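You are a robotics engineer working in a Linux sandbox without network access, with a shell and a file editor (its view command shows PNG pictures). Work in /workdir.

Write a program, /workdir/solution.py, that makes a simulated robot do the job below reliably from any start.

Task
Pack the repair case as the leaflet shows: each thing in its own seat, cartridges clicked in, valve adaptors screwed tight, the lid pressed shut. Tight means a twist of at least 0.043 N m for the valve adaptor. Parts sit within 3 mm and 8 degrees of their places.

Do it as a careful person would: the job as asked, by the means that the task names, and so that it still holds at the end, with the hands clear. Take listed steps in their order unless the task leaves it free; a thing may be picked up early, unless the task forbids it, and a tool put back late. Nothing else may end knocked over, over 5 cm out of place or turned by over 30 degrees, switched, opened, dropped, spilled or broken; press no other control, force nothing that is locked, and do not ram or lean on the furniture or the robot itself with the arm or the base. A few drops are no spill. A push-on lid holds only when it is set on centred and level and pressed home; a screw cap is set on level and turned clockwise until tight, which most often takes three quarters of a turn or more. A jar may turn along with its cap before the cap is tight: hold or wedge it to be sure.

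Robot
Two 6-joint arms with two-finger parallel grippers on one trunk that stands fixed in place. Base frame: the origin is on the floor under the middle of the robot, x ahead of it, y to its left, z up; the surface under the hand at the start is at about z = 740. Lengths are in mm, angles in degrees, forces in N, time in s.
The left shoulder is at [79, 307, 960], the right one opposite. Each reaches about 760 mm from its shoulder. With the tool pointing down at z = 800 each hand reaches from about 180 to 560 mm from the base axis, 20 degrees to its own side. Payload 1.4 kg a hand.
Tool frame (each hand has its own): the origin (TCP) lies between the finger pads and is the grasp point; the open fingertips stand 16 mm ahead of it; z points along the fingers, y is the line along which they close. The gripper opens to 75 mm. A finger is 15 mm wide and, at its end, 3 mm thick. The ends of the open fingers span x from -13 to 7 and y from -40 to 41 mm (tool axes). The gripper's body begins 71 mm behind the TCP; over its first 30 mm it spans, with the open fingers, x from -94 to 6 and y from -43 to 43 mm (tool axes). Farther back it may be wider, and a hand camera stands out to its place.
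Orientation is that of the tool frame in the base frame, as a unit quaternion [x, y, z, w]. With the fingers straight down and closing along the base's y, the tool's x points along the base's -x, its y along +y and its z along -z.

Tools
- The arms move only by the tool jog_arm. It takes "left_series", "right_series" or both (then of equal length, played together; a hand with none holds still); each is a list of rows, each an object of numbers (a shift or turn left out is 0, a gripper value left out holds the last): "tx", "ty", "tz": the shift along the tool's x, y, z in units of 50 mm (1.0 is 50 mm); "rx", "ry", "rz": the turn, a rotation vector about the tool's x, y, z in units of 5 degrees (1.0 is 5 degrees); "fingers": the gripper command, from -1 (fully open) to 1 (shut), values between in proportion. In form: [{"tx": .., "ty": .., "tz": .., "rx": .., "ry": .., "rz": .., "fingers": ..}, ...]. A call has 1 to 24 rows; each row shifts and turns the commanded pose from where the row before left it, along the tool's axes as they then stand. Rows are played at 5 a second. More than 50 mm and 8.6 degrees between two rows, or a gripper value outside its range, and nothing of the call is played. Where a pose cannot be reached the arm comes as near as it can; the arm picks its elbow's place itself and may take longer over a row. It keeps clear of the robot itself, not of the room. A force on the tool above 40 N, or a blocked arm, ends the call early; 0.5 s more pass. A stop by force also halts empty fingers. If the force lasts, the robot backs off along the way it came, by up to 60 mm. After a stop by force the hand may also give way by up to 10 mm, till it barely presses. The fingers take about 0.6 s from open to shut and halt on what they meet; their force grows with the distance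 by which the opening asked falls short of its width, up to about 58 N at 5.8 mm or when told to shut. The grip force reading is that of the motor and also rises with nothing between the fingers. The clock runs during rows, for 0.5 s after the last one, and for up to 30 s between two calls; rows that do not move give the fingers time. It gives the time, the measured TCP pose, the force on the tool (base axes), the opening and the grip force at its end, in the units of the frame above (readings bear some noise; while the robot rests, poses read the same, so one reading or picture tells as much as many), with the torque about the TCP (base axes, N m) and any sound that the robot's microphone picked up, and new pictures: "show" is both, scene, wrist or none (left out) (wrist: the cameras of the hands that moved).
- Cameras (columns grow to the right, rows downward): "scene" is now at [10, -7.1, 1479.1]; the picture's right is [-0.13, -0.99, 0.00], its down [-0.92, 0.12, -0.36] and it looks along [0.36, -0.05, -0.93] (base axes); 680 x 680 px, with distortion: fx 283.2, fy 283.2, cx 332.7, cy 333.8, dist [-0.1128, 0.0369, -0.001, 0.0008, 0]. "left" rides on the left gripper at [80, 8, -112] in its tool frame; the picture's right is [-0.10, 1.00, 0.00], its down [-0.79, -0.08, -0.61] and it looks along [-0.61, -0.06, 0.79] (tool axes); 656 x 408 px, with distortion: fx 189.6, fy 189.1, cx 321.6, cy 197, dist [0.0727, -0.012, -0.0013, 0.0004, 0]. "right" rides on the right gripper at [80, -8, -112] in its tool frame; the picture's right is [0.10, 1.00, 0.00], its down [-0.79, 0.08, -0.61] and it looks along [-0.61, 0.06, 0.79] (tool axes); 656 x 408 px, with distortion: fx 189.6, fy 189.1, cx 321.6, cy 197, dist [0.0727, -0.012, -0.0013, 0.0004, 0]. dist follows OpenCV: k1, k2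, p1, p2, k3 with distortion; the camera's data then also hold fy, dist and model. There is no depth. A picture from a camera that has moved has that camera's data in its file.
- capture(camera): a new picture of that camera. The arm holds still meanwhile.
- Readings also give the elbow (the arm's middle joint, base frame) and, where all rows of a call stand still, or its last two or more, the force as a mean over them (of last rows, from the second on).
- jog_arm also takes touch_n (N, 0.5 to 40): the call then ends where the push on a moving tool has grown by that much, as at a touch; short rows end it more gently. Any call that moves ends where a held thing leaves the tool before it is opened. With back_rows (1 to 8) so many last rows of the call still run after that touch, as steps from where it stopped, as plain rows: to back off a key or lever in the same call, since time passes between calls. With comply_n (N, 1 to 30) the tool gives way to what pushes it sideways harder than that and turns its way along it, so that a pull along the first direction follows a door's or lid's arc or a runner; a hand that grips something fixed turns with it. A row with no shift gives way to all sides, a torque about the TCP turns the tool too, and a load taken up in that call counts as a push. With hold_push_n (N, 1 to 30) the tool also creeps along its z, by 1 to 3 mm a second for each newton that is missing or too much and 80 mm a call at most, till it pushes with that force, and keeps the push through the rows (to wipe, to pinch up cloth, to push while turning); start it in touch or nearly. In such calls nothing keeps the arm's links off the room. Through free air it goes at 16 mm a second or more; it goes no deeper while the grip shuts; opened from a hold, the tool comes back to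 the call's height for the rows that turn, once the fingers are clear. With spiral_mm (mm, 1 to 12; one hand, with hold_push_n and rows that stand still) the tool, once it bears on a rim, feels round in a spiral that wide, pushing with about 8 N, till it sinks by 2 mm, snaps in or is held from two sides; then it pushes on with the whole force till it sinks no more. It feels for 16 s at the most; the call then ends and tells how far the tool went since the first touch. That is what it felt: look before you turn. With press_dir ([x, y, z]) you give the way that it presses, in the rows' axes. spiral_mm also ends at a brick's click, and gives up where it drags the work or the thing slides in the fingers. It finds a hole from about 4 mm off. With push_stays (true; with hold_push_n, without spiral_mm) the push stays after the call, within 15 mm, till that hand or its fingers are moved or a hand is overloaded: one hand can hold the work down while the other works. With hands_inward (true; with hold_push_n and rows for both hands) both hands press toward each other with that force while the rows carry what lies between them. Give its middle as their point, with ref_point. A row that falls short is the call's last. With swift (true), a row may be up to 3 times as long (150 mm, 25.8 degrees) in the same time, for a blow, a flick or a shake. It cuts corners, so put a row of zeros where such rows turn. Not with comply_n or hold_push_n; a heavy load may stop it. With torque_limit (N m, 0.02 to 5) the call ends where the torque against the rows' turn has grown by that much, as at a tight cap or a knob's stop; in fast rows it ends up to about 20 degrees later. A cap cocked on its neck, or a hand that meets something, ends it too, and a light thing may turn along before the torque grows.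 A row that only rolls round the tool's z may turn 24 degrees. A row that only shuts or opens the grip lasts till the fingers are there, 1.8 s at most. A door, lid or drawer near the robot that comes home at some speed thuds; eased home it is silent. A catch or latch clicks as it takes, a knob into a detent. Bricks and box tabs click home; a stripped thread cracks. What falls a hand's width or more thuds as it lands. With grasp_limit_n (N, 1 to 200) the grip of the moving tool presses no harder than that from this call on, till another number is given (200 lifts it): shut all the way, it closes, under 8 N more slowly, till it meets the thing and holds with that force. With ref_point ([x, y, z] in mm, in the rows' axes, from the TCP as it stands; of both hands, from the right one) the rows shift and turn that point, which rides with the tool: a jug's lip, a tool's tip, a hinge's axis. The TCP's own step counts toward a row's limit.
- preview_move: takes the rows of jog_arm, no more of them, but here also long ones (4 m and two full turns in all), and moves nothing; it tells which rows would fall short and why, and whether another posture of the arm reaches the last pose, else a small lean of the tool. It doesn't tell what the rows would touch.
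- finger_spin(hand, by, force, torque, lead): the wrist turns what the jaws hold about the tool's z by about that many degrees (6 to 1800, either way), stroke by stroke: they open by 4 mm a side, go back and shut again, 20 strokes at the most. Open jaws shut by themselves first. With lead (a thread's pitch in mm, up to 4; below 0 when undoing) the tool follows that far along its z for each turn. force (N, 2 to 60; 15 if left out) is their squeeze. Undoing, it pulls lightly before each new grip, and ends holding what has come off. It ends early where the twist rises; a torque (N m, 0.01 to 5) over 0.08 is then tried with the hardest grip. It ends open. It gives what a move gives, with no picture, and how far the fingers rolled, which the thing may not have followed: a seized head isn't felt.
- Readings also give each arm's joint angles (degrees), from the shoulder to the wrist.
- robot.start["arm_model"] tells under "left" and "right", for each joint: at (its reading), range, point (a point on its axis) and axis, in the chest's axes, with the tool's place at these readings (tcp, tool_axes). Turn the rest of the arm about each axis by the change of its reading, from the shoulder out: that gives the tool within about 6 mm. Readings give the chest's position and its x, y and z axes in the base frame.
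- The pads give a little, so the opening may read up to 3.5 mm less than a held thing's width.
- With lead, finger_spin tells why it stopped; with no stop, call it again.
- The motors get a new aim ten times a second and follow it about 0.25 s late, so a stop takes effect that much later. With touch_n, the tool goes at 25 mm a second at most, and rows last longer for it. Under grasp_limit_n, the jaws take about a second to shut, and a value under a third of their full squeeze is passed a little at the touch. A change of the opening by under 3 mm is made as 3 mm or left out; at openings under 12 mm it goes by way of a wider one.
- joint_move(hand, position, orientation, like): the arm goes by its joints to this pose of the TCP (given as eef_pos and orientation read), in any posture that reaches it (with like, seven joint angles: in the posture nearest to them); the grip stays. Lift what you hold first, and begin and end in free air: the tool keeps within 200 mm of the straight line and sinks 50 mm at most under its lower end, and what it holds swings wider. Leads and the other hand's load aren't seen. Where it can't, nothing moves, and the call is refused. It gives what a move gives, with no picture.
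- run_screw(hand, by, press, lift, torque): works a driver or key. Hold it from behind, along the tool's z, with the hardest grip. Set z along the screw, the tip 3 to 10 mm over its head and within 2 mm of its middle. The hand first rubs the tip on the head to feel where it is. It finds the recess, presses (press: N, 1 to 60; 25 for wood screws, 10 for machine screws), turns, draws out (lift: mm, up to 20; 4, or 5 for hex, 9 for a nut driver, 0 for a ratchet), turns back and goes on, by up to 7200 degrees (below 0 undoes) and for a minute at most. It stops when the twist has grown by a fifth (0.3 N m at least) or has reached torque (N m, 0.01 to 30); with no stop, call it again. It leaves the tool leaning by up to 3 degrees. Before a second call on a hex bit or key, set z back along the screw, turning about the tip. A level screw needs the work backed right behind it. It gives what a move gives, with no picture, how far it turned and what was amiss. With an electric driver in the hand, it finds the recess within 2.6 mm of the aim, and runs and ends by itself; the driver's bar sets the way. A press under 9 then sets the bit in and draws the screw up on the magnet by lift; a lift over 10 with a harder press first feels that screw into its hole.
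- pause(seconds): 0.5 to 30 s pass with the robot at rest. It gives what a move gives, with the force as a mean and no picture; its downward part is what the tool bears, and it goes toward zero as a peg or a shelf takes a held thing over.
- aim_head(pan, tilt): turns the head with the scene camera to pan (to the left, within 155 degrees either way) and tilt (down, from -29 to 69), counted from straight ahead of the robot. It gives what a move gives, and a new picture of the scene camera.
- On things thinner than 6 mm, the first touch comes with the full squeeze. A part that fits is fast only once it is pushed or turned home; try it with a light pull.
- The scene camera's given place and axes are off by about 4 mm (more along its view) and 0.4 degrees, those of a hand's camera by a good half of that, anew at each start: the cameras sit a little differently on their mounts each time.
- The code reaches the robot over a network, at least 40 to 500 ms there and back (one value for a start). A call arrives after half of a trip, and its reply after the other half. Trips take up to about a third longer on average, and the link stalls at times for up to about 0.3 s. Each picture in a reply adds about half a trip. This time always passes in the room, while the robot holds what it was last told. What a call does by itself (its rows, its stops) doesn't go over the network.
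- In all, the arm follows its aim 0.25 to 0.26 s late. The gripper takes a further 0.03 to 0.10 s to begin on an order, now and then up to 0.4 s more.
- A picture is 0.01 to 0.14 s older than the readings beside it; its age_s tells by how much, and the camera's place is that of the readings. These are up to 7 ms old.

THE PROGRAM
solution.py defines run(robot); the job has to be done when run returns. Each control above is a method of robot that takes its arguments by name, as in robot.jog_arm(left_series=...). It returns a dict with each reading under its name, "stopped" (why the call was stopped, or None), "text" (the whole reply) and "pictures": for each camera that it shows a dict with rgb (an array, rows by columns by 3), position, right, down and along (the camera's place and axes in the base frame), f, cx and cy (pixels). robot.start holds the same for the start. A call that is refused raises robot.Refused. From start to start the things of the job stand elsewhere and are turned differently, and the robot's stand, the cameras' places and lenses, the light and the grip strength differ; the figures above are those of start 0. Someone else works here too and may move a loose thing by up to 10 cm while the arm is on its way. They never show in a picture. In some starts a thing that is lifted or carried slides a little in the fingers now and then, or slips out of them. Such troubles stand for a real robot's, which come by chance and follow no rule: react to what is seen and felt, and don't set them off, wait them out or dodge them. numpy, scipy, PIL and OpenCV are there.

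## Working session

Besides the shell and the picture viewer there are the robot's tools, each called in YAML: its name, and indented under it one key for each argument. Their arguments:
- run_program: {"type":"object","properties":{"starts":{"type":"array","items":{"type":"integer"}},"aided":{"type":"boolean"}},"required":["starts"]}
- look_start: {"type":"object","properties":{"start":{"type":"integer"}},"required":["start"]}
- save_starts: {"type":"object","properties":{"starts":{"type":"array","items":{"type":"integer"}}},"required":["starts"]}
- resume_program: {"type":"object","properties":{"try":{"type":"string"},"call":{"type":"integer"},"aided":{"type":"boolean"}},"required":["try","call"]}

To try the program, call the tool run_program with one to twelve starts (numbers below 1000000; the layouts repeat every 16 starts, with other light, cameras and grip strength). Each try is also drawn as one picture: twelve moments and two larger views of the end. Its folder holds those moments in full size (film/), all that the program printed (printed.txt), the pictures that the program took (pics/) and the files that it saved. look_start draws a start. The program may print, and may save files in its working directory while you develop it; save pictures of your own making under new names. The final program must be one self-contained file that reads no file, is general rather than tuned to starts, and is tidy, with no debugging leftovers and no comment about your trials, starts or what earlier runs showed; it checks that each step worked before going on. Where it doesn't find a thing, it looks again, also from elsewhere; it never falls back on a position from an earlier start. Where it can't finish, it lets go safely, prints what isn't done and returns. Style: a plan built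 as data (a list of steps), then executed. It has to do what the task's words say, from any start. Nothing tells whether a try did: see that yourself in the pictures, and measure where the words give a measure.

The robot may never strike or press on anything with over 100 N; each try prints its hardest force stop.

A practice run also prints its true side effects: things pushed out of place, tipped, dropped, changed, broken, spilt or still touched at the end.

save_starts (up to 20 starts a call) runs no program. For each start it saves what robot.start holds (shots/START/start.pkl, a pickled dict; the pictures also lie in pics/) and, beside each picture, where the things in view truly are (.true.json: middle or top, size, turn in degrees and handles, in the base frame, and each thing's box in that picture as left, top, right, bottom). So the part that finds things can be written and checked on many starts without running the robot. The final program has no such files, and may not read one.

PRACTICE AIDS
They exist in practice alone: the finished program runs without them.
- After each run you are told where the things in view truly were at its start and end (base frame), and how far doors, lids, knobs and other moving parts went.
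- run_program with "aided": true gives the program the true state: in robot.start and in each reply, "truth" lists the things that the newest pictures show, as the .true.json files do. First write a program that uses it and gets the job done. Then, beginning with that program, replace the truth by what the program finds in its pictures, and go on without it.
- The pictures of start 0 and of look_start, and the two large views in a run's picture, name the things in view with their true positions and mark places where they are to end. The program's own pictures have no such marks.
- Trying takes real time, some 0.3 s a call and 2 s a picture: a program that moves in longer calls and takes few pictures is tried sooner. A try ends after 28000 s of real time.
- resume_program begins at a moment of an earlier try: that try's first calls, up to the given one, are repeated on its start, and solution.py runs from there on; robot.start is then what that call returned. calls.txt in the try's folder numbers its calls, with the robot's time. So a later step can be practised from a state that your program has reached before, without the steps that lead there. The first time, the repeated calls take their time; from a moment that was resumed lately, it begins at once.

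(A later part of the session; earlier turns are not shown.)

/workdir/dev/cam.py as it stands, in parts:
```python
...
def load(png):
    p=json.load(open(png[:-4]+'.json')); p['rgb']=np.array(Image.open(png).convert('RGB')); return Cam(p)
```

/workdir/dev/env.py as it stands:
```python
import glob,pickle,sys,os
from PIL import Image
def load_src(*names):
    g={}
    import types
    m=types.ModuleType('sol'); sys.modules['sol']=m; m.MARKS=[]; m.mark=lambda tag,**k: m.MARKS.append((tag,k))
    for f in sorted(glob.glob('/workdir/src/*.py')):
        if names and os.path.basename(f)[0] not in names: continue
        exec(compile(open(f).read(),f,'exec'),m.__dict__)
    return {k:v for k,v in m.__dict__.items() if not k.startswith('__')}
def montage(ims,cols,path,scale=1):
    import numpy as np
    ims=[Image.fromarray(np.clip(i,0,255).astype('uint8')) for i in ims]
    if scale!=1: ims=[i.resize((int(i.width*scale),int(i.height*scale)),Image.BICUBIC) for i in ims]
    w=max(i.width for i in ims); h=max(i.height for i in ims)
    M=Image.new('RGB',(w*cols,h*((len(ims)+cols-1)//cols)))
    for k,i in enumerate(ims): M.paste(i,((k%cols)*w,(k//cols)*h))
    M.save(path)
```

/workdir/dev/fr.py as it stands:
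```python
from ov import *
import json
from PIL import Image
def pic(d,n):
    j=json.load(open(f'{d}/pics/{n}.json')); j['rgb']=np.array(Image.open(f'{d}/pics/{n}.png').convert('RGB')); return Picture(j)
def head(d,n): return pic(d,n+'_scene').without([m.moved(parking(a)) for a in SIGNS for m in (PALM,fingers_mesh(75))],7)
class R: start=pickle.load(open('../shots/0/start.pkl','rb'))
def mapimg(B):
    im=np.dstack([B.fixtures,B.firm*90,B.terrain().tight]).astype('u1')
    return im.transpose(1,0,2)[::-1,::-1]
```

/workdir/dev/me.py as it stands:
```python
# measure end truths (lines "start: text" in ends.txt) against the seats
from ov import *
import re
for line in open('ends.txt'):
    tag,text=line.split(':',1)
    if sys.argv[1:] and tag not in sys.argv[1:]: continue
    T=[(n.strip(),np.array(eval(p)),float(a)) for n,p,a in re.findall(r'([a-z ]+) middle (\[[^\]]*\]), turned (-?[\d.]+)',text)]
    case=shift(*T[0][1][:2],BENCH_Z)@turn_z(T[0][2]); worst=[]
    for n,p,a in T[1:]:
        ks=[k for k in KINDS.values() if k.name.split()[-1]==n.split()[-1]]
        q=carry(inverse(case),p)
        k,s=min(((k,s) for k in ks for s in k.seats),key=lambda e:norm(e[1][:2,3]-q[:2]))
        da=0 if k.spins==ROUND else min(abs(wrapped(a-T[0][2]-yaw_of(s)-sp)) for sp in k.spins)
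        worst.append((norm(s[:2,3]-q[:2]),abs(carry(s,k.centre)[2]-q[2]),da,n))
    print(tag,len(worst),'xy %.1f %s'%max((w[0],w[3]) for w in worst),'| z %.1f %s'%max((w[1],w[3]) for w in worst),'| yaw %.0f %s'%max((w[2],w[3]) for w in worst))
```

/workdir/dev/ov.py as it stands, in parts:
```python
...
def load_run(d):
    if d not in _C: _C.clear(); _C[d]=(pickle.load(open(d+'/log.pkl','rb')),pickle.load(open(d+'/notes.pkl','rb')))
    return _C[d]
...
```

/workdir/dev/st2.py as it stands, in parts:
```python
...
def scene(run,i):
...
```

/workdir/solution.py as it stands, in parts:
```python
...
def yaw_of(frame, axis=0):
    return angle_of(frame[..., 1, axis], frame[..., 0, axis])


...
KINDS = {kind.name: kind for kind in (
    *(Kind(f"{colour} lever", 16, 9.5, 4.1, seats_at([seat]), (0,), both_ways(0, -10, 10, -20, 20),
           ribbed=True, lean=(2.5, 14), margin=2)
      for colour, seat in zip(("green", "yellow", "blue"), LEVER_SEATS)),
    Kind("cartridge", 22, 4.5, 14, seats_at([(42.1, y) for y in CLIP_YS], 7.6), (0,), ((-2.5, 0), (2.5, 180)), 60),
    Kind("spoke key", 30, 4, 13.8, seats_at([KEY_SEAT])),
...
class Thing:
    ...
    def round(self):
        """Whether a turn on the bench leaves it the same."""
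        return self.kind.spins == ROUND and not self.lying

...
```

run_program:
  starts: [54,55,56,57]

```text
start 54: the program ran to its end; ended at 3330 s after 1459 calls; force stops 0; side effects: none; picture: runs/036_start54/film.png
truly, at the start (base frame, mm): repair case middle [431.0, 4.0, 751.0], turned -1.0 degrees; tyre lever middle [484.0, 332.0, 746.0], turned 29.0 degrees; tyre lever middle [254.0, 373.0, 746.0], turned 83.0 degrees; tyre lever middle [607.0, 386.0, 746.0], turned -10.0 degrees; rim tape middle [388.0, 382.0, 748.0], turned -62.0 degrees; patch tin middle [444.0, 206.0, 749.0], turned 56.0 degrees; round spoke key middle [306.0, 168.0, 746.0], turned 158.0 degrees; brake pad middle [587.0, 273.0, 747.0], turned 35.0 degrees; brake pad middle [318.0, 499.0, 747.0], turned -172.0 degrees; glue pot middle [500.0, 163.0, 755.0], turned 3.0 degrees; marking chalk middle [408.0, 260.0, 755.0], turned 90.0 degrees; inflator head middle [497.0, 498.0, 755.0], turned 126.0 degrees; lamp cell middle [630.0, 445.0, 755.0], turned -111.0 degrees; lamp cell middle [629.0, 74.0, 755.0], turned -161.0 degrees; gas cartridge middle [425.0, -126.0, 751.0], turned -172.0 degrees; gas cartridge middle [339.0, -330.0, 751.0], turned 15.0 degrees
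truly, at the end (base frame, mm): repair case middle [427.0, 160.0, 751.0], turned 19.0 degrees; tyre lever middle [337.0, 193.0, 752.0], turned 19.0 degrees; tyre lever middle [347.0, 164.0, 752.0], turned 19.0 degrees; tyre lever middle [357.0, 133.0, 752.0], turned 18.0 degrees; rim tape middle [342.0, 78.0, 754.0], turned 92.0 degrees; patch tin middle [395.0, 95.0, 755.0], turned 150.0 degrees; round spoke key middle [443.0, 108.0, 752.0], turned -17.0 degrees; brake pad middle [503.0, 132.0, 753.0], turned 18.0 degrees; brake pad middle [477.0, 124.0, 753.0], turned 17.0 degrees; glue pot middle [534.0, 133.0, 761.0], turned -158.0 degrees; marking chalk middle [564.0, 141.0, 761.0], turned 18.0 degrees; inflator head middle [521.0, 169.0, 761.0], turned 70.0 degrees; lamp cell middle [518.0, 258.0, 761.0], turned 178.0 degrees; lamp cell middle [527.0, 233.0, 761.0], turned -7.0 degrees; gas cartridge middle [449.0, 227.0, 759.0], turned 18.0 degrees; gas cartridge middle [461.0, 191.0, 759.0], turned 18.0 degrees
The case is packed and shut.

start 55: the program ran to its end; ended at 2245 s after 935 calls; force stops 0; side effects: none; picture: runs/036_start55/film.png
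truly, at the start (base frame, mm): repair case middle [326.0, 82.0, 751.0], turned -88.0 degrees; tyre lever middle [466.0, 353.0, 746.0], turned -114.0 degrees; tyre lever middle [358.0, 374.0, 746.0], turned 118.0 degrees; tyre lever middle [414.0, 530.0, 746.0], turned 15.0 degrees; rim tape middle [279.0, 383.0, 748.0], turned 68.0 degrees; patch tin middle [466.0, 154.0, 749.0], turned 57.0 degrees; round spoke key middle [475.0, 224.0, 746.0], turned -74.0 degrees; brake pad middle [233.0, 508.0, 747.0], turned 162.0 degrees; brake pad middle [217.0, 297.0, 747.0], turned -130.0 degrees; glue pot middle [177.0, 391.0, 755.0], turned 96.0 degrees; marking chalk middle [175.0, 9.0, 755.0], turned 38.0 degrees; inflator head middle [415.0, 268.0, 755.0], turned 127.0 degrees; lamp cell middle [545.0, 362.0, 755.0], turned -4.0 degrees; lamp cell middle [178.0, 480.0, 755.0], turned -47.0 degrees; gas cartridge middle [209.0, -265.0, 751.0], turned -69.0 degrees; gas cartridge middle [190.0, -481.0, 751.0], turned -176.0 degrees
truly, at the end (base frame, mm): repair case middle [326.0, 81.0, 751.0], turned -88.0 degrees; tyre lever middle [383.0, 160.0, 752.0], turned -88.0 degrees; tyre lever middle [353.0, 158.0, 752.0], turned -88.0 degrees; tyre lever middle [322.0, 157.0, 752.0], turned -88.0 degrees; rim tape middle [271.0, 188.0, 754.0], turned -33.0 degrees; patch tin middle [273.0, 132.0, 755.0], turned -90.0 degrees; round spoke key middle [272.0, 82.0, 752.0], turned 124.0 degrees; brake pad middle [277.0, 43.0, 753.0], turned 92.0 degrees; brake pad middle [278.0, 18.0, 753.0], turned -88.0 degrees; glue pot middle [269.0, -13.0, 761.0], turned 97.0 degrees; marking chalk middle [268.0, -44.0, 761.0], turned 131.0 degrees; inflator head middle [308.0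, -11.0, 761.0], turned -51.0 degrees; lamp cell middle [394.0, -34.0, 761.0], turned -47.0 degrees; lamp cell middle [368.0, -35.0, 761.0], turned -31.0 degrees; gas cartridge middle [347.0, 39.0, 759.0], turned -88.0 degrees; gas cartridge middle [385.0, 41.0, 760.0], turned -88.0 degrees
The case is packed and shut.

start 56: the program ran to its end; ended at 2721 s after 1211 calls; force stops 1, the hardest at 40 N; side effects: none; picture: runs/036_start56/film.png
truly, at the start (base frame, mm): repair case middle [436.0, -111.0, 751.0], turned -106.0 degrees; tyre lever middle [492.0, 316.0, 746.0], turned -138.0 degrees; tyre lever middle [335.0, 320.0, 746.0], turned 11.0 degrees; tyre lever middle [640.0, 168.0, 746.0], turned 164.0 degrees; rim tape middle [430.0, 156.0, 748.0], turned 60.0 degrees; patch tin middle [353.0, 125.0, 749.0], turned -40.0 degrees; round spoke key middle [252.0, -97.0, 746.0], turned -152.0 degrees; brake pad middle [533.0, 175.0, 747.0], turned 102.0 degrees; brake pad middle [273.0, 65.0, 747.0], turned -100.0 degrees; glue pot middle [347.0, 219.0, 755.0], turned -1.0 degrees; marking chalk middle [425.0, 259.0, 755.0], turned -156.0 degrees; inflator head middle [272.0, 126.0, 755.0], turned -160.0 degrees; lamp cell middle [326.0, 254.0, 755.0], turned -9.0 degrees; lamp cell middle [483.0, 172.0, 755.0], turned -120.0 degrees; gas cartridge middle [366.0, -354.0, 751.0], turned -104.0 degrees; gas cartridge middle [260.0, -501.0, 751.0], turned 141.0 degrees
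truly, at the end (base frame, mm): repair case middle [388.0, 16.0, 751.0], turned -131.0 degrees; tyre lever middle [483.0, 34.0, 752.0], turned -131.0 degrees; tyre lever middle [460.0, 54.0, 752.0], turned -131.0 degrees; tyre lever middle [436.0, 74.0, 752.0], turned -131.0 degrees; rim tape middle [421.0, 131.0, 754.0], turned -176.0 degrees; patch tin middle [385.0, 89.0, 755.0], turned 107.0 degrees; round spoke key middle [349.0, 53.0, 752.0], turned -31.0 degrees; brake pad middle [310.0, 3.0, 753.0], turned 49.0 degrees; brake pad middle [326.0, 22.0, 753.0], turned -131.0 degrees; glue pot middle [281.0, -14.0, 761.0], turned -28.0 degrees; marking chalk middle [260.0, -37.0, 761.0], turned 45.0 degrees; inflator head middle [312.0, -39.0, 761.0], turned -67.0 degrees; lamp cell middle [358.0, -114.0, 761.0], turned 116.0 degrees; lamp cell middle [338.0, -97.0, 761.0], turned 26.0 degrees; gas cartridge middle [403.0, -53.0, 759.0], turned -131.0 degrees; gas cartridge middle [375.0, -28.0, 759.0], turned -131.0 degrees
bring the case near: the spoke key has left the fingers
The case is packed and shut.

start 57: the program ran to its end; ended at 3405 s after 1241 calls; force stops 0; side effects: none; picture: runs/036_start57/film.png
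truly, at the start (base frame, mm): repair case middle [462.0, -219.0, 751.0], turned -89.0 degrees; tyre lever middle [551.0, 191.0, 746.0], turned 68.0 degrees; tyre lever middle [418.0, 320.0, 746.0], turned 19.0 degrees; tyre lever middle [697.0, 137.0, 746.0], turned 59.0 degrees; rim tape middle [523.0, 6.0, 748.0], turned -37.0 degrees; patch tin middle [322.0, 1.0, 749.0], turned -166.0 degrees; round spoke key middle [308.0, -211.0, 746.0], turned -148.0 degrees; brake pad middle [627.0, 82.0, 747.0], turned -173.0 degrees; brake pad middle [452.0, -1.0, 747.0], turned -11.0 degrees; glue pot middle [293.0, 102.0, 755.0], turned 119.0 degrees; marking chalk middle [558.0, -48.0, 755.0], turned -163.0 degrees; inflator head middle [404.0, 109.0, 755.0], turned -115.0 degrees; lamp cell middle [354.0, 271.0, 755.0], turned -52.0 degrees; lamp cell middle [382.0, 52.0, 755.0], turned 169.0 degrees; gas cartridge middle [283.0, -543.0, 751.0], turned 85.0 degrees; gas cartridge middle [380.0, -511.0, 751.0], turned -85.0 degrees
truly, at the end (base frame, mm): repair case middle [463.0, -218.0, 751.0], turned -88.0 degrees; tyre lever middle [521.0, -140.0, 752.0], turned -88.0 degrees; tyre lever middle [489.0, -140.0, 752.0], turned -88.0 degrees; tyre lever middle [459.0, -141.0, 752.0], turned -88.0 degrees; rim tape middle [409.0, -112.0, 754.0], turned -50.0 degrees; patch tin middle [410.0, -167.0, 755.0], turned -45.0 degrees; round spoke key middle [409.0, -217.0, 752.0], turned -146.0 degrees; brake pad middle [415.0, -281.0, 753.0], turned 92.0 degrees; brake pad middle [414.0, -255.0, 753.0], turned -87.0 degrees; glue pot middle [406.0, -313.0, 761.0], turned 43.0 degrees; marking chalk middle [405.0, -344.0, 761.0], turned 21.0 degrees; inflator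 head middle [445.0, -311.0, 761.0], turned -8.0 degrees; lamp cell middle [504.0, -334.0, 761.0], turned 155.0 degrees; lamp cell middle [531.0, -333.0, 761.0], turned -54.0 degrees; gas cartridge middle [522.0, -258.0, 759.0], turned -87.0 degrees; gas cartridge middle [484.0, -259.0, 759.0], turned -88.0 degrees
lay in green lever: the green lever is not where it was
lay in brake pad 1: the brake pad does not go into its seat
screw on valve adaptor 1: the fingers missed the valve adaptor
The case is packed and shut.
```

```bash
cd /workdir/dev && diff ../solution.py ../runs/036_start54/solution.py && echo same && python3 - <<'E'
import json,glob
j=json.load(open(sorted(glob.glob('../shots/0/pics/*scene.true.json'))[0]))
T=j if isinstance(j,list) else j.get('things',j)
for t in T:
    if 'pad' in t['name'] or 'case' in t['name'] or 'lever' in t['name']: print({k:v for k,v in t.items() if k in('name','size','turn','turned','turn_deg')})
from ov import *
print(KINDS['brake pad'].size,[round(yaw_of(s)) for s in KINDS['brake pad'].seats])
E
cat >> ends.txt <<'E'
54: repair case middle [427.0, 160.0, 751.0], turned 19.0 degrees; tyre lever middle [337.0, 193.0, 752.0], turned 19.0 degrees; tyre lever middle [347.0, 164.0, 752.0], turned 19.0 degrees; tyre lever middle [357.0, 133.0, 752.0], turned 18.0 degrees; rim tape middle [342.0, 78.0, 754.0], turned 92.0 degrees; patch tin middle [395.0, 95.0, 755.0], turned 150.0 degrees; round spoke key middle [443.0, 108.0, 752.0], turned -17.0 degrees; brake pad middle [503.0, 132.0, 753.0], turned 18.0 degrees; brake pad middle [477.0, 124.0, 753.0], turned 17.0 degrees; glue pot middle [534.0, 133.0, 761.0], turned -158.0 degrees; marking chalk middle [564.0, 141.0, 761.0], turned 18.0 degrees; inflator head middle [521.0, 169.0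, 761.0], turned 70.0 degrees; lamp cell middle [518.0, 258.0, 761.0], turned 178.0 degrees; lamp cell middle [527.0, 233.0, 761.0], turned -7.0 degrees; gas cartridge middle [449.0, 227.0, 759.0], turned 18.0 degrees; gas cartridge middle [461.0, 191.0, 759.0], turned 18.0 degrees
55: repair case middle [326.0, 81.0, 751.0], turned -88.0 degrees; tyre lever middle [383.0, 160.0, 752.0], turned -88.0 degrees; tyre lever middle [353.0, 158.0, 752.0], turned -88.0 degrees; tyre lever middle [322.0, 157.0, 752.0], turned -88.0 degrees; rim tape middle [271.0, 188.0, 754.0], turned -33.0 degrees; patch tin middle [273.0, 132.0, 755.0], turned -90.0 degrees; round spoke key middle [272.0, 82.0, 752.0], turned 124.0 degrees; brake pad middle [277.0, 43.0, 753.0], turned 92.0 degrees; brake pad middle [278.0, 18.0, 753.0], turned -88.0 degrees; glue pot middle [269.0, -13.0, 761.0], turned 97.0 degrees; marking chalk middle [268.0, -44.0, 761.0], turned 131.0 degrees; inflator head middle [308.0, -11.0, 761.0], turned -51.0 degrees; lamp cell middle [394.0, -34.0, 761.0], turned -47.0 degrees; lamp cell middle [368.0, -35.0, 761.0], turned -31.0 degrees; gas cartridge middle [347.0, 39.0, 759.0], turned -88.0 degrees; gas cartridge middle [385.0, 41.0, 760.0], turned -88.0 degrees
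56: repair case middle [388.0, 16.0, 751.0], turned -131.0 degrees; tyre lever middle [483.0, 34.0, 752.0], turned -131.0 degrees; tyre lever middle [460.0, 54.0, 752.0], turned -131.0 degrees; tyre lever middle [436.0, 74.0, 752.0], turned -131.0 degrees; rim tape middle [421.0, 131.0, 754.0], turned -176.0 degrees; patch tin middle [385.0, 89.0, 755.0], turned 107.0 degrees; round spoke key middle [349.0, 53.0, 752.0], turned -31.0 degrees; brake pad middle [310.0, 3.0, 753.0], turned 49.0 degrees; brake pad middle [326.0, 22.0, 753.0], turned -131.0 degrees; glue pot middle [281.0, -14.0, 761.0], turned -28.0 degrees; marking chalk middle [260.0, -37.0, 761.0], turned 45.0 degrees; inflator head middle [312.0, -39.0, 761.0], turned -67.0 degrees; lamp cell middle [358.0, -114.0, 761.0], turned 116.0 degrees; lamp cell middle [338.0, -97.0, 761.0], turned 26.0 degrees; gas cartridge middle [403.0, -53.0, 759.0], turned -131.0 degrees; gas cartridge middle [375.0, -28.0, 759.0], turned -131.0 degrees
57: repair case middle [463.0, -218.0, 751.0], turned -88.0 degrees; tyre lever middle [521.0, -140.0, 752.0], turned -88.0 degrees; tyre lever middle [489.0, -140.0, 752.0], turned -88.0 degrees; tyre lever middle [459.0, -141.0, 752.0], turned -88.0 degrees; rim tape middle [409.0, -112.0, 754.0], turned -50.0 degrees; patch tin middle [410.0, -167.0, 755.0], turned -45.0 degrees; round spoke key middle [409.0, -217.0, 752.0], turned -146.0 degrees; brake pad middle [415.0, -281.0, 753.0], turned 92.0 degrees; brake pad middle [414.0, -255.0, 753.0], turned -87.0 degrees; glue pot middle [406.0, -313.0, 761.0], turned 43.0 degrees; marking chalk middle [405.0, -344.0, 761.0], turned 21.0 degrees; inflator head middle [445.0, -311.0, 761.0], turned -8.0 degrees; lamp cell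 middle [504.0, -334.0, 761.0], turned 155.0 degrees; lamp cell middle [531.0, -333.0, 761.0], turned -54.0 degrees; gas cartridge middle [522.0, -258.0, 759.0], turned -87.0 degrees; gas cartridge middle [484.0, -259.0, 759.0], turned -88.0 degrees
E
python3 fin.py 036_start54:427,160,19 036_start55:326,81,-88 036_start56:388,16,-131 036_start57:463,-218,-88
```

```text
same
{'name': 'repair case', 'size': [288.0, 174.0, 22.0]}
{'name': 'tyre lever', 'size': [104.0, 16.0, 13.0]}
{'name': 'tyre lever', 'size': [104.0, 16.0, 13.0]}
{'name': 'tyre lever', 'size': [104.0, 16.0, 13.0]}
{'name': 'brake pad', 'size': [11.0, 42.0, 15.0]}
{'name': 'brake pad', 'size': [11.0, 42.0, 15.0]}
[41.6 10.6 15. ] [90, 90]
```

View /workdir/v/fin.png

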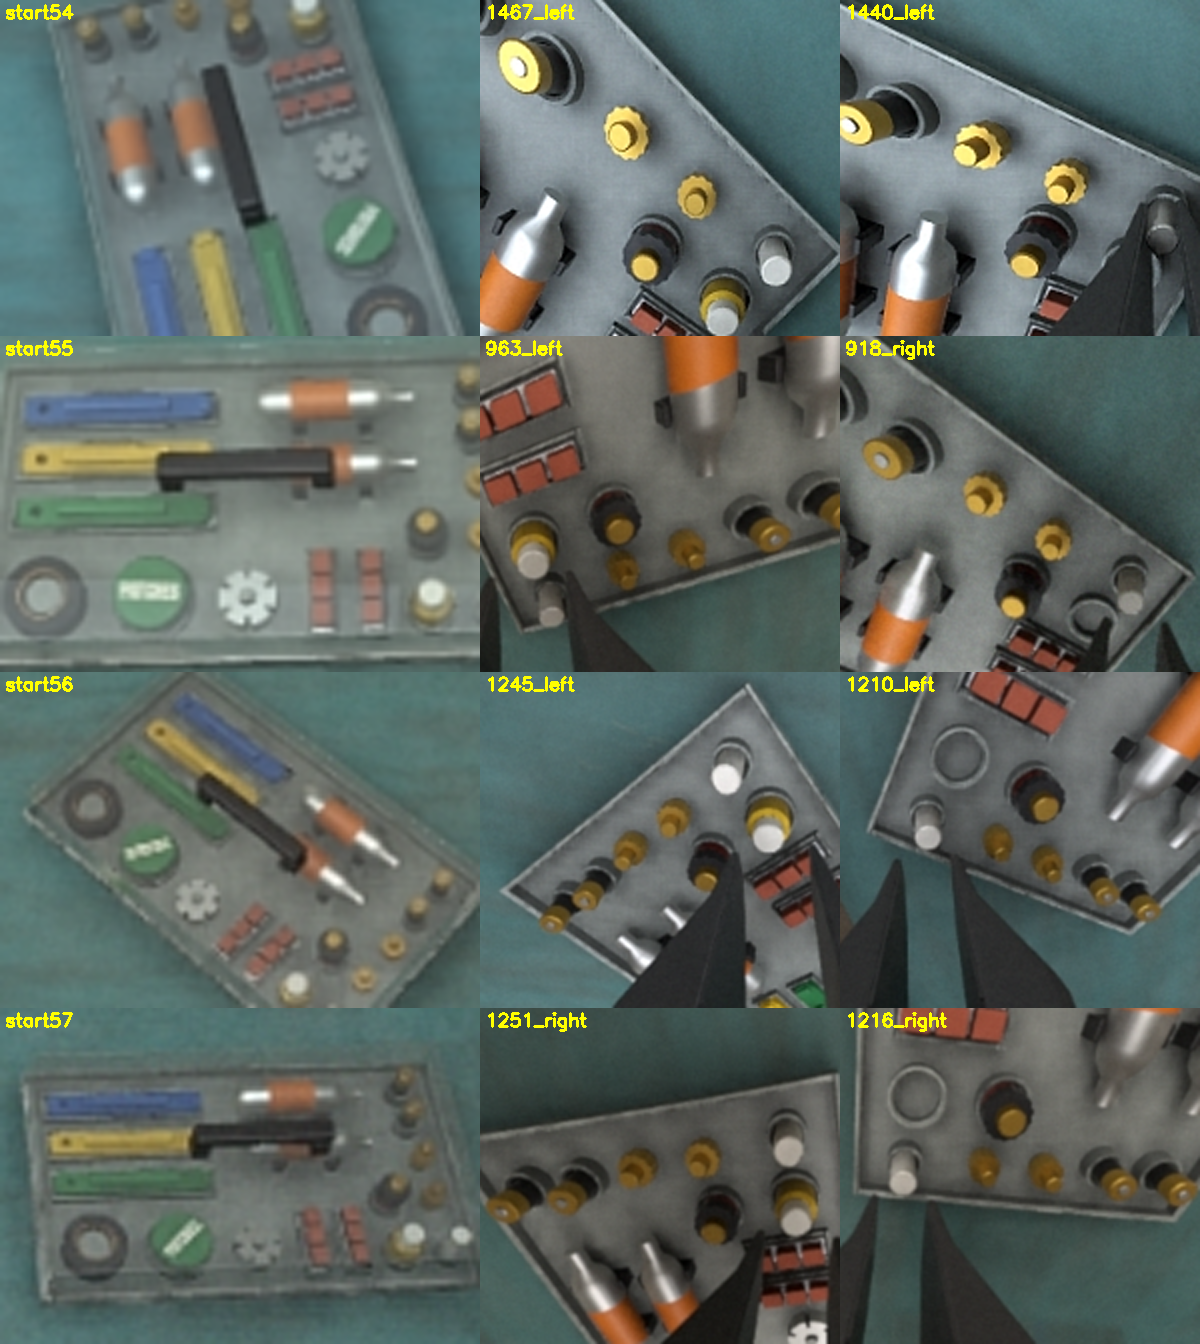

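```bash
cd /workdir/dev && sed -i 's/min(abs(wrapped(a-T\[0\]\[2\]-yaw_of(s)-sp))/min(abs(wrapped(a+90*("pad" in n)-T[0][2]-yaw_of(s)-sp))/' me.py && python3 me.py; cat > ch.py <<'E'
# true height of cartridges round the presses, in logged aided runs
from ov import *
import glob
for d in sorted(sum((glob.glob('../runs/'+p+'*') for p in ('031','032','033')),[])):
    try: log,notes=load_run(d)
    except Exception: continue
    out=[]
    def zs(r): return sorted(round(t['middle'][2],1) for t in r.get('truth',[]) if 'cartridge' in t['name'] and 'middle' in t)
    kind=None
    for t,i,m in notes:
        if t=='begin': kind=m['kind']
        if t=='sunk' and 'cartridge' in kind: out.append(zs(log[i][2]))
    print(d[-11:],'before press',out,'end',zs(log[-1][2]))
E
python3 ch.py; grep -n -i "snap\|click" ../src/h_arm.py
```

```text
50 15 xy 1.7 lamp cell | z 0.5 patch tin | yaw 1 gas cartridge
51 15 xy 1.1 tyre lever | z 0.5 patch tin | yaw 1 tyre lever
52 15 xy 1.3 tyre lever | z 0.5 patch tin | yaw 1 gas cartridge
53 15 xy 1.8 rim tape | z 0.5 patch tin | yaw 1 tyre lever
54 15 xy 1.7 tyre lever | z 0.5 patch tin | yaw 2 brake pad
55 15 xy 1.1 rim tape | z 1.4 gas cartridge | yaw 0 tyre lever
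56 15 xy 1.4 patch tin | z 0.5 patch tin | yaw 0 tyre lever
57 15 xy 1.3 tyre lever | z 0.5 patch tin | yaw 1 gas cartridge
031_start32 before press [[]] end []
031_start34 before press [[], []] end []
031_start35 before press [[], []] end []
031_start36 before press [[], []] end []
032_start37 before press [[]] end []
032_start38 before press [] end []
032_start40 before press [[], [], []] end []
032_start41 before press [[], []] end []
033_start40 before press [[]] end []
033_start43 before press [] end []
033_start44 before press [[]] end []
033_start45 before press [[], []] end []
86:        if self.load and any(sound in str(reply.get("heard")) for sound in ("snap", "click")):
```

run_program:
  starts: [59,60,61,62]

```text
start 59: the program ran to its end; ended at 2818 s after 1114 calls; force stops 0; side effects: none; picture: runs/037_start59/film.png
truly, at the start (base frame, mm): repair case middle [380.0, -153.0, 751.0], turned -93.0 degrees; tyre lever middle [278.0, 275.0, 746.0], turned -30.0 degrees; tyre lever middle [423.0, 114.0, 746.0], turned 3.0 degrees; tyre lever middle [533.0, -87.0, 746.0], turned 101.0 degrees; rim tape middle [564.0, 312.0, 748.0], turned 156.0 degrees; patch tin middle [447.0, 58.0, 749.0], turned -118.0 degrees; round spoke key middle [235.0, -42.0, 746.0], turned -104.0 degrees; brake pad middle [435.0, 255.0, 747.0], turned -144.0 degrees; brake pad middle [327.0, 92.0, 747.0], turned -123.0 degrees; glue pot middle [267.0, 48.0, 755.0], turned 3.0 degrees; marking chalk middle [587.0, 128.0, 755.0], turned 21.0 degrees; inflator head middle [429.0, 312.0, 755.0], turned -150.0 degrees; lamp cell middle [226.0, 92.0, 755.0], turned 27.0 degrees; lamp cell middle [556.0, 234.0, 755.0], turned -77.0 degrees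; gas cartridge middle [230.0, -213.0, 751.0], turned -120.0 degrees; gas cartridge middle [342.0, -452.0, 751.0], turned 83.0 degrees
truly, at the end (base frame, mm): repair case middle [372.0, -129.0, 751.0], turned -83.0 degrees; tyre lever middle [423.0, -47.0, 752.0], turned -84.0 degrees; tyre lever middle [392.0, -51.0, 752.0], turned -84.0 degrees; tyre lever middle [361.0, -53.0, 752.0], turned -83.0 degrees; rim tape middle [309.0, -27.0, 754.0], turned 132.0 degrees; patch tin middle [316.0, -83.0, 755.0], turned 68.0 degrees; round spoke key middle [318.0, -133.0, 752.0], turned -54.0 degrees; brake pad middle [329.0, -196.0, 753.0], turned -83.0 degrees; brake pad middle [326.0, -171.0, 753.0], turned -83.0 degrees; glue pot middle [323.0, -228.0, 761.0], turned -95.0 degrees; marking chalk middle [324.0, -260.0, 761.0], turned -39.0 degrees; inflator head middle [361.0, -223.0, 761.0], turned 66.0 degrees; lamp cell middle [422.0, -242.0, 761.0], turned -40.0 degrees; lamp cell middle [449.0, -239.0, 761.0], turned 65.0 degrees; gas cartridge middle [396.0, -169.0, 759.0], turned -83.0 degrees; gas cartridge middle [434.0, -165.0, 759.0], turned -83.0 degrees
stand in chalk: the chalk has slipped in the fingers
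The case is packed and shut.

start 60: the program ran to its end; ended at 2813 s after 1124 calls; force stops 0; side effects: none; picture: runs/037_start60/film.png
truly, at the start (base frame, mm): repair case middle [440.0, -100.0, 751.0], turned -90.0 degrees; tyre lever middle [406.0, 425.0, 746.0], turned -137.0 degrees; tyre lever middle [346.0, 282.0, 746.0], turned 5.0 degrees; tyre lever middle [497.0, 273.0, 746.0], turned -93.0 degrees; rim tape middle [599.0, 407.0, 748.0], turned -153.0 degrees; patch tin middle [614.0, -119.0, 749.0], turned -101.0 degrees; round spoke key middle [568.0, 121.0, 746.0], turned 176.0 degrees; brake pad middle [475.0, 88.0, 747.0], turned 109.0 degrees; brake pad middle [310.0, 107.0, 747.0], turned -140.0 degrees; glue pot middle [493.0, 172.0, 755.0], turned 20.0 degrees; marking chalk middle [618.0, -49.0, 755.0], turned 157.0 degrees; inflator head middle [383.0, 94.0, 755.0], turned -173.0 degrees; lamp cell middle [560.0, 234.0, 755.0], turned 86.0 degrees; gas cartridge middle [319.0, -352.0, 751.0], turned -59.0 degrees; gas cartridge middle [355.0, -531.0, 751.0], turned -50.0 degrees; valve adaptor middle [567.0, -64.0, 747.0], turned -19.0 degrees
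truly, at the end (base frame, mm): repair case middle [353.0, 56.0, 751.0], turned -93.0 degrees; tyre lever middle [417.0, 128.0, 752.0], turned -93.0 degrees; tyre lever middle [386.0, 129.0, 752.0], turned -93.0 degrees; tyre lever middle [355.0, 131.0, 752.0], turned -93.0 degrees; rim tape middle [308.0, 167.0, 754.0], turned -36.0 degrees; patch tin middle [305.0, 110.0, 755.0], turned 119.0 degrees; round spoke key middle [299.0, 61.0, 752.0], turned -36.0 degrees; brake pad middle [301.0, 22.0, 753.0], turned 87.0 degrees; brake pad middle [299.0, -4.0, 753.0], turned -93.0 degrees; glue pot middle [288.0, -33.0, 761.0], turned -28.0 degrees; marking chalk middle [284.0, -65.0, 761.0], turned 2.0 degrees; inflator head middle [327.0, -34.0, 761.0], turned -130.0 degrees; lamp cell middle [411.0, -65.0, 761.0], turned 59.0 degrees; lamp cell middle [384.0, -64.0, 761.0], turned -81.0 degrees; gas cartridge middle [407.0, 10.0, 759.0], turned -93.0 degrees; gas cartridge middle [370.0, 13.0, 759.0], turned -93.0 degrees
The case is packed and shut.

start 61: the program ran to its end; ended at 2835 s after 1167 calls; force stops 0; side effects: none; picture: runs/037_start61/film.png
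truly, at the start (base frame, mm): repair case middle [390.0, -100.0, 751.0], turned -90.0 degrees; tyre lever middle [478.0, 356.0, 746.0], turned 0.0 degrees; tyre lever middle [322.0, 207.0, 746.0], turned 24.0 degrees; tyre lever middle [500.0, 240.0, 746.0], turned -3.0 degrees; rim tape middle [535.0, -128.0, 748.0], turned -87.0 degrees; patch tin middle [573.0, 179.0, 749.0], turned -99.0 degrees; round spoke key middle [415.0, 298.0, 746.0], turned -50.0 degrees; brake pad middle [686.0, 221.0, 747.0], turned 63.0 degrees; brake pad middle [390.0, 120.0, 747.0], turned -130.0 degrees; glue pot middle [284.0, 99.0, 755.0], turned 36.0 degrees; marking chalk middle [551.0, 17.0, 755.0], turned 32.0 degrees; inflator head middle [245.0, -47.0, 755.0], turned -78.0 degrees; lamp cell middle [307.0, 393.0, 755.0], turned 121.0 degrees; lamp cell middle [490.0, 76.0, 755.0], turned -26.0 degrees; gas cartridge middle [300.0, -413.0, 751.0], turned 70.0 degrees; gas cartridge middle [298.0, -527.0, 751.0], turned -173.0 degrees
truly, at the end (base frame, mm): repair case middle [392.0, -99.0, 751.0], turned -90.0 degrees; tyre lever middle [452.0, -23.0, 752.0], turned -90.0 degrees; tyre lever middle [420.0, -23.0, 752.0], turned -90.0 degrees; tyre lever middle [389.0, -23.0, 752.0], turned -90.0 degrees; rim tape middle [340.0, 8.0, 754.0], turned -147.0 degrees; patch tin middle [340.0, -46.0, 755.0], turned 51.0 degrees; round spoke key middle [337.0, -97.0, 752.0], turned 85.0 degrees; brake pad middle [341.0, -161.0, 753.0], turned -90.0 degrees; brake pad middle [341.0, -135.0, 753.0], turned -90.0 degrees; glue pot middle [332.0, -192.0, 761.0], turned -23.0 degrees; marking chalk middle [330.0, -223.0, 761.0], turned -178.0 degrees; inflator head middle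 [371.0, -191.0, 761.0], turned -79.0 degrees; lamp cell middle [429.0, -217.0, 761.0], turned -105.0 degrees; lamp cell middle [456.0, -217.0, 761.0], turned 62.0 degrees; gas cartridge middle [411.0, -141.0, 759.0], turned -90.0 degrees; gas cartridge middle [448.0, -140.0, 760.0], turned -90.0 degrees
lay in rim tape: the rim tape does not go into its seat
lay in rim tape: the rim tape cannot be brought over its seat
press on lid: the lid has left the fingers
The case is packed and shut.

start 62: the program ran to its end; ended at 2845 s after 1132 calls; force stops 0; side effects: none; picture: runs/037_start62/film.png
truly, at the start (base frame, mm): repair case middle [567.0, -117.0, 751.0], turned 96.0 degrees; tyre lever middle [482.0, 333.0, 746.0], turned 166.0 degrees; tyre lever middle [692.0, 219.0, 746.0], turned -90.0 degrees; tyre lever middle [636.0, 312.0, 746.0], turned -69.0 degrees; rim tape middle [377.0, -89.0, 748.0], turned 44.0 degrees; patch tin middle [351.0, 162.0, 749.0], turned -154.0 degrees; round spoke key middle [456.0, 257.0, 746.0], turned -125.0 degrees; brake pad middle [379.0, 221.0, 747.0], turned -80.0 degrees; brake pad middle [539.0, 84.0, 747.0], turned -108.0 degrees; glue pot middle [532.0, 244.0, 755.0], turned -98.0 degrees; marking chalk middle [480.0, 122.0, 755.0], turned -4.0 degrees; inflator head middle [491.0, 416.0, 755.0], turned -25.0 degrees; lamp cell middle [442.0, 49.0, 755.0], turned 68.0 degrees; lamp cell middle [358.0, 101.0, 755.0], turned 47.0 degrees; gas cartridge middle [391.0, -201.0, 751.0], turned 174.0 degrees; gas cartridge middle [396.0, -414.0, 751.0], turned 100.0 degrees
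truly, at the end (base frame, mm): repair case middle [427.0, -36.0, 751.0], turned 93.0 degrees; tyre lever middle [371.0, -115.0, 752.0], turned 93.0 degrees; tyre lever middle [403.0, -113.0, 752.0], turned 93.0 degrees; tyre lever middle [434.0, -111.0, 752.0], turned 93.0 degrees; rim tape middle [484.0, -140.0, 754.0], turned -146.0 degrees; patch tin middle [481.0, -85.0, 755.0], turned -166.0 degrees; round spoke key middle [481.0, -35.0, 752.0], turned -121.0 degrees; brake pad middle [475.0, 3.0, 753.0], turned -86.0 degrees; brake pad middle [473.0, 29.0, 753.0], turned -87.0 degrees; glue pot middle [482.0, 61.0, 761.0], turned -110.0 degrees; marking chalk middle [482.0, 92.0, 761.0], turned -167.0 degrees; inflator head middle [443.0, 57.0, 761.0], turned -66.0 degrees; lamp cell middle [383.0, 80.0, 761.0], turned -95.0 degrees; lamp cell middle [357.0, 79.0, 761.0], turned -102.0 degrees; gas cartridge middle [368.0, 3.0, 759.0], turned 93.0 degrees; gas cartridge middle [407.0, 5.0, 759.0], turned 93.0 degrees
The case is packed and shut.
```

```bash
cd /workdir/dev && cat >> ends.txt <<'E'
59: repair case middle [372.0, -129.0, 751.0], turned -83.0 degrees; tyre lever middle [423.0, -47.0, 752.0], turned -84.0 degrees; tyre lever middle [392.0, -51.0, 752.0], turned -84.0 degrees; tyre lever middle [361.0, -53.0, 752.0], turned -83.0 degrees; rim tape middle [309.0, -27.0, 754.0], turned 132.0 degrees; patch tin middle [316.0, -83.0, 755.0], turned 68.0 degrees; round spoke key middle [318.0, -133.0, 752.0], turned -54.0 degrees; brake pad middle [329.0, -196.0, 753.0], turned -83.0 degrees; brake pad middle [326.0, -171.0, 753.0], turned -83.0 degrees; glue pot middle [323.0, -228.0, 761.0], turned -95.0 degrees; marking chalk middle [324.0, -260.0,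 761.0], turned -39.0 degrees; inflator head middle [361.0, -223.0, 761.0], turned 66.0 degrees; lamp cell middle [422.0, -242.0, 761.0], turned -40.0 degrees; lamp cell middle [449.0, -239.0, 761.0], turned 65.0 degrees; gas cartridge middle [396.0, -169.0, 759.0], turned -83.0 degrees; gas cartridge middle [434.0, -165.0, 759.0], turned -83.0 degrees
60: repair case middle [353.0, 56.0, 751.0], turned -93.0 degrees; tyre lever middle [417.0, 128.0, 752.0], turned -93.0 degrees; tyre lever middle [386.0, 129.0, 752.0], turned -93.0 degrees; tyre lever middle [355.0, 131.0, 752.0], turned -93.0 degrees; rim tape middle [308.0, 167.0, 754.0], turned -36.0 degrees; patch tin middle [305.0, 110.0, 755.0], turned 119.0 degrees; round spoke key middle [299.0, 61.0, 752.0], turned -36.0 degrees; brake pad middle [301.0, 22.0, 753.0], turned 87.0 degrees; brake pad middle [299.0, -4.0, 753.0], turned -93.0 degrees; glue pot middle [288.0, -33.0, 761.0], turned -28.0 degrees; marking chalk middle [284.0, -65.0, 761.0], turned 2.0 degrees; inflator head middle [327.0, -34.0, 761.0], turned -130.0 degrees; lamp cell middle [411.0, -65.0, 761.0], turned 59.0 degrees; lamp cell middle [384.0, -64.0, 761.0], turned -81.0 degrees; gas cartridge middle [407.0, 10.0, 759.0], turned -93.0 degrees; gas cartridge middle [370.0, 13.0, 759.0], turned -93.0 degrees
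61: repair case middle [392.0, -99.0, 751.0], turned -90.0 degrees; tyre lever middle [452.0, -23.0, 752.0], turned -90.0 degrees; tyre lever middle [420.0, -23.0, 752.0], turned -90.0 degrees; tyre lever middle [389.0, -23.0, 752.0], turned -90.0 degrees; rim tape middle [340.0, 8.0, 754.0], turned -147.0 degrees; patch tin middle [340.0, -46.0, 755.0], turned 51.0 degrees; round spoke key middle [337.0, -97.0, 752.0], turned 85.0 degrees; brake pad middle [341.0, -161.0, 753.0], turned -90.0 degrees; brake pad middle [341.0, -135.0, 753.0], turned -90.0 degrees; glue pot middle [332.0, -192.0, 761.0], turned -23.0 degrees; marking chalk middle [330.0, -223.0, 761.0], turned -178.0 degrees; inflator head middle [371.0, -191.0, 761.0], turned -79.0 degrees; lamp cell middle [429.0, -217.0, 761.0], turned -105.0 degrees; lamp cell middle [456.0, -217.0, 761.0], turned 62.0 degrees; gas cartridge middle [411.0, -141.0, 759.0], turned -90.0 degrees; gas cartridge middle [448.0, -140.0, 760.0], turned -90.0 degrees
62: repair case middle [427.0, -36.0, 751.0], turned 93.0 degrees; tyre lever middle [371.0, -115.0, 752.0], turned 93.0 degrees; tyre lever middle [403.0, -113.0, 752.0], turned 93.0 degrees; tyre lever middle [434.0, -111.0, 752.0], turned 93.0 degrees; rim tape middle [484.0, -140.0, 754.0], turned -146.0 degrees; patch tin middle [481.0, -85.0, 755.0], turned -166.0 degrees; round spoke key middle [481.0, -35.0, 752.0], turned -121.0 degrees; brake pad middle [475.0, 3.0, 753.0], turned -86.0 degrees; brake pad middle [473.0, 29.0, 753.0], turned -87.0 degrees; glue pot middle [482.0, 61.0, 761.0], turned -110.0 degrees; marking chalk middle [482.0, 92.0, 761.0], turned -167.0 degrees; inflator head middle [443.0, 57.0, 761.0], turned -66.0 degrees; lamp cell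 middle [383.0, 80.0, 761.0], turned -95.0 degrees; lamp cell middle [357.0, 79.0, 761.0], turned -102.0 degrees; gas cartridge middle [368.0, 3.0, 759.0], turned 93.0 degrees; gas cartridge middle [407.0, 5.0, 759.0], turned 93.0 degrees
E
python3 me.py 59 60 61 62; python3 fin.py 037_start59:372,-129,-83 037_start60:353,56,-93 037_start61:392,-99,-90 037_start62:427,-36,93
python3 - <<'E'
from ov import *
log,notes=load_run('../runs/033_start44')
r=log[-1][2]; print([t for t in r.get('truth',[]) if 'cartridge' in t['name']][:1])
print({str(l[2].get('heard')) for l in log if isinstance(l[2],dict)})
E
sed -n 72,100p ../src/h_arm.py; grep -n -A26 "def press" ../src/h_arm.py
```

```text
59 15 xy 1.7 marking chalk | z 0.5 patch tin | yaw 1 tyre lever
60 15 xy 1.4 gas cartridge | z 0.5 patch tin | yaw 0 tyre lever
61 15 xy 1.7 gas cartridge | z 1.4 gas cartridge | yaw 0 tyre lever
62 15 xy 1.4 gas cartridge | z 0.5 patch tin | yaw 1 brake pad
[{'name': 'gas cartridge', 'centre': [414.0, 9.0, 759.0], 'size': [88.0, 22.0, 22.0], 'yaw': -91.0, 'tilt': 1, 'foot_top_z': [747.0, 771.0]}]
{'snap', 'None'}
        self.local_frames.insert(0, (self.tool[:2, 3], self.frame))

    def deepen(self, depth):
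        """Take in that the camera truly sits lower over the fingertips, along its line of sight to them."""
        self.mount = pose(depth * LINE_OF_SIGHT / LINE_OF_SIGHT[2]) @ self.mount

    def recall_frame(self, place):
        """Use the correction that was last made near a place, if there is one."""
        self.frame = next((frame for spot, frame in self.local_frames if norm(spot - place[:2]) < 110), self.chest)

    def note(self, reply):
        readings = read_joints(self.side, reply)
        self.slack = np.clip(self.slack + self.readings - readings, -self.play / 2, self.play / 2)
        self.readings, self.opening, self.reply = readings, reply[self.side + "_width"], reply
        if self.load and any(sound in str(reply.get("heard")) for sound in ("snap", "click")):
            self.load.thing.seat = self.load.catch
        return reply

    def call(self, control, **arguments):
        try:
            return self.note(getattr(self.robot, control)(**arguments))
        except self.robot.Refused as refusal:
            raise Trouble(f"the robot refused {control}: {refusal}") from refusal

    def lose_step(self):
        self.motors, self.aim, self.in_step = self.readings, tool_pose(self.side, self.readings), False

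    def regain_step(self):
        """Give the motors a known aim again. The hand has to be in free air."""
245:    def press(self, point, force, rows=4):
246-        """Push down with a point of the tool and let off again."""
247-        bend = self.bend(self.joints, point, [0, 0, -force])
248-        self.send(self.joints - self.slack + np.outer(np.minimum(np.arange(1, rows + 3) / rows, 1), bend))
249-        if self.in_step:
250-            start = self.joints - self.slack
251-            self.send([start + bend / 2, start, start])
252-
253-    def open_to(self, opening):
254-        if abs(opening - self.opening) > 2:
255-            self.jog([{"fingers": float(np.clip(1 - 2 * opening / FULL_OPENING, -1, 1))}])
256-
257-    def shut(self, force):
258-        self.jog([{"fingers": 1.0}] + [{"tx": 0.0}] * 3, grasp_limit_n=force)
259-
260-    def look(self, with_fingers=False):
261-        """A picture from the hand's camera, with the hand itself blanked out."""
262-        self.jog([{"tx": 0.0}], show="wrist")
263-        picture = Picture(self.reply["pictures"][self.side])
264-        picture.camera = self.tool @ self.mount
265-        parts = [PALM] if with_fingers else [PALM, fingers_mesh(self.opening)]
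266-        return picture.without([part.moved(self.tool) for part in parts], 1)
```

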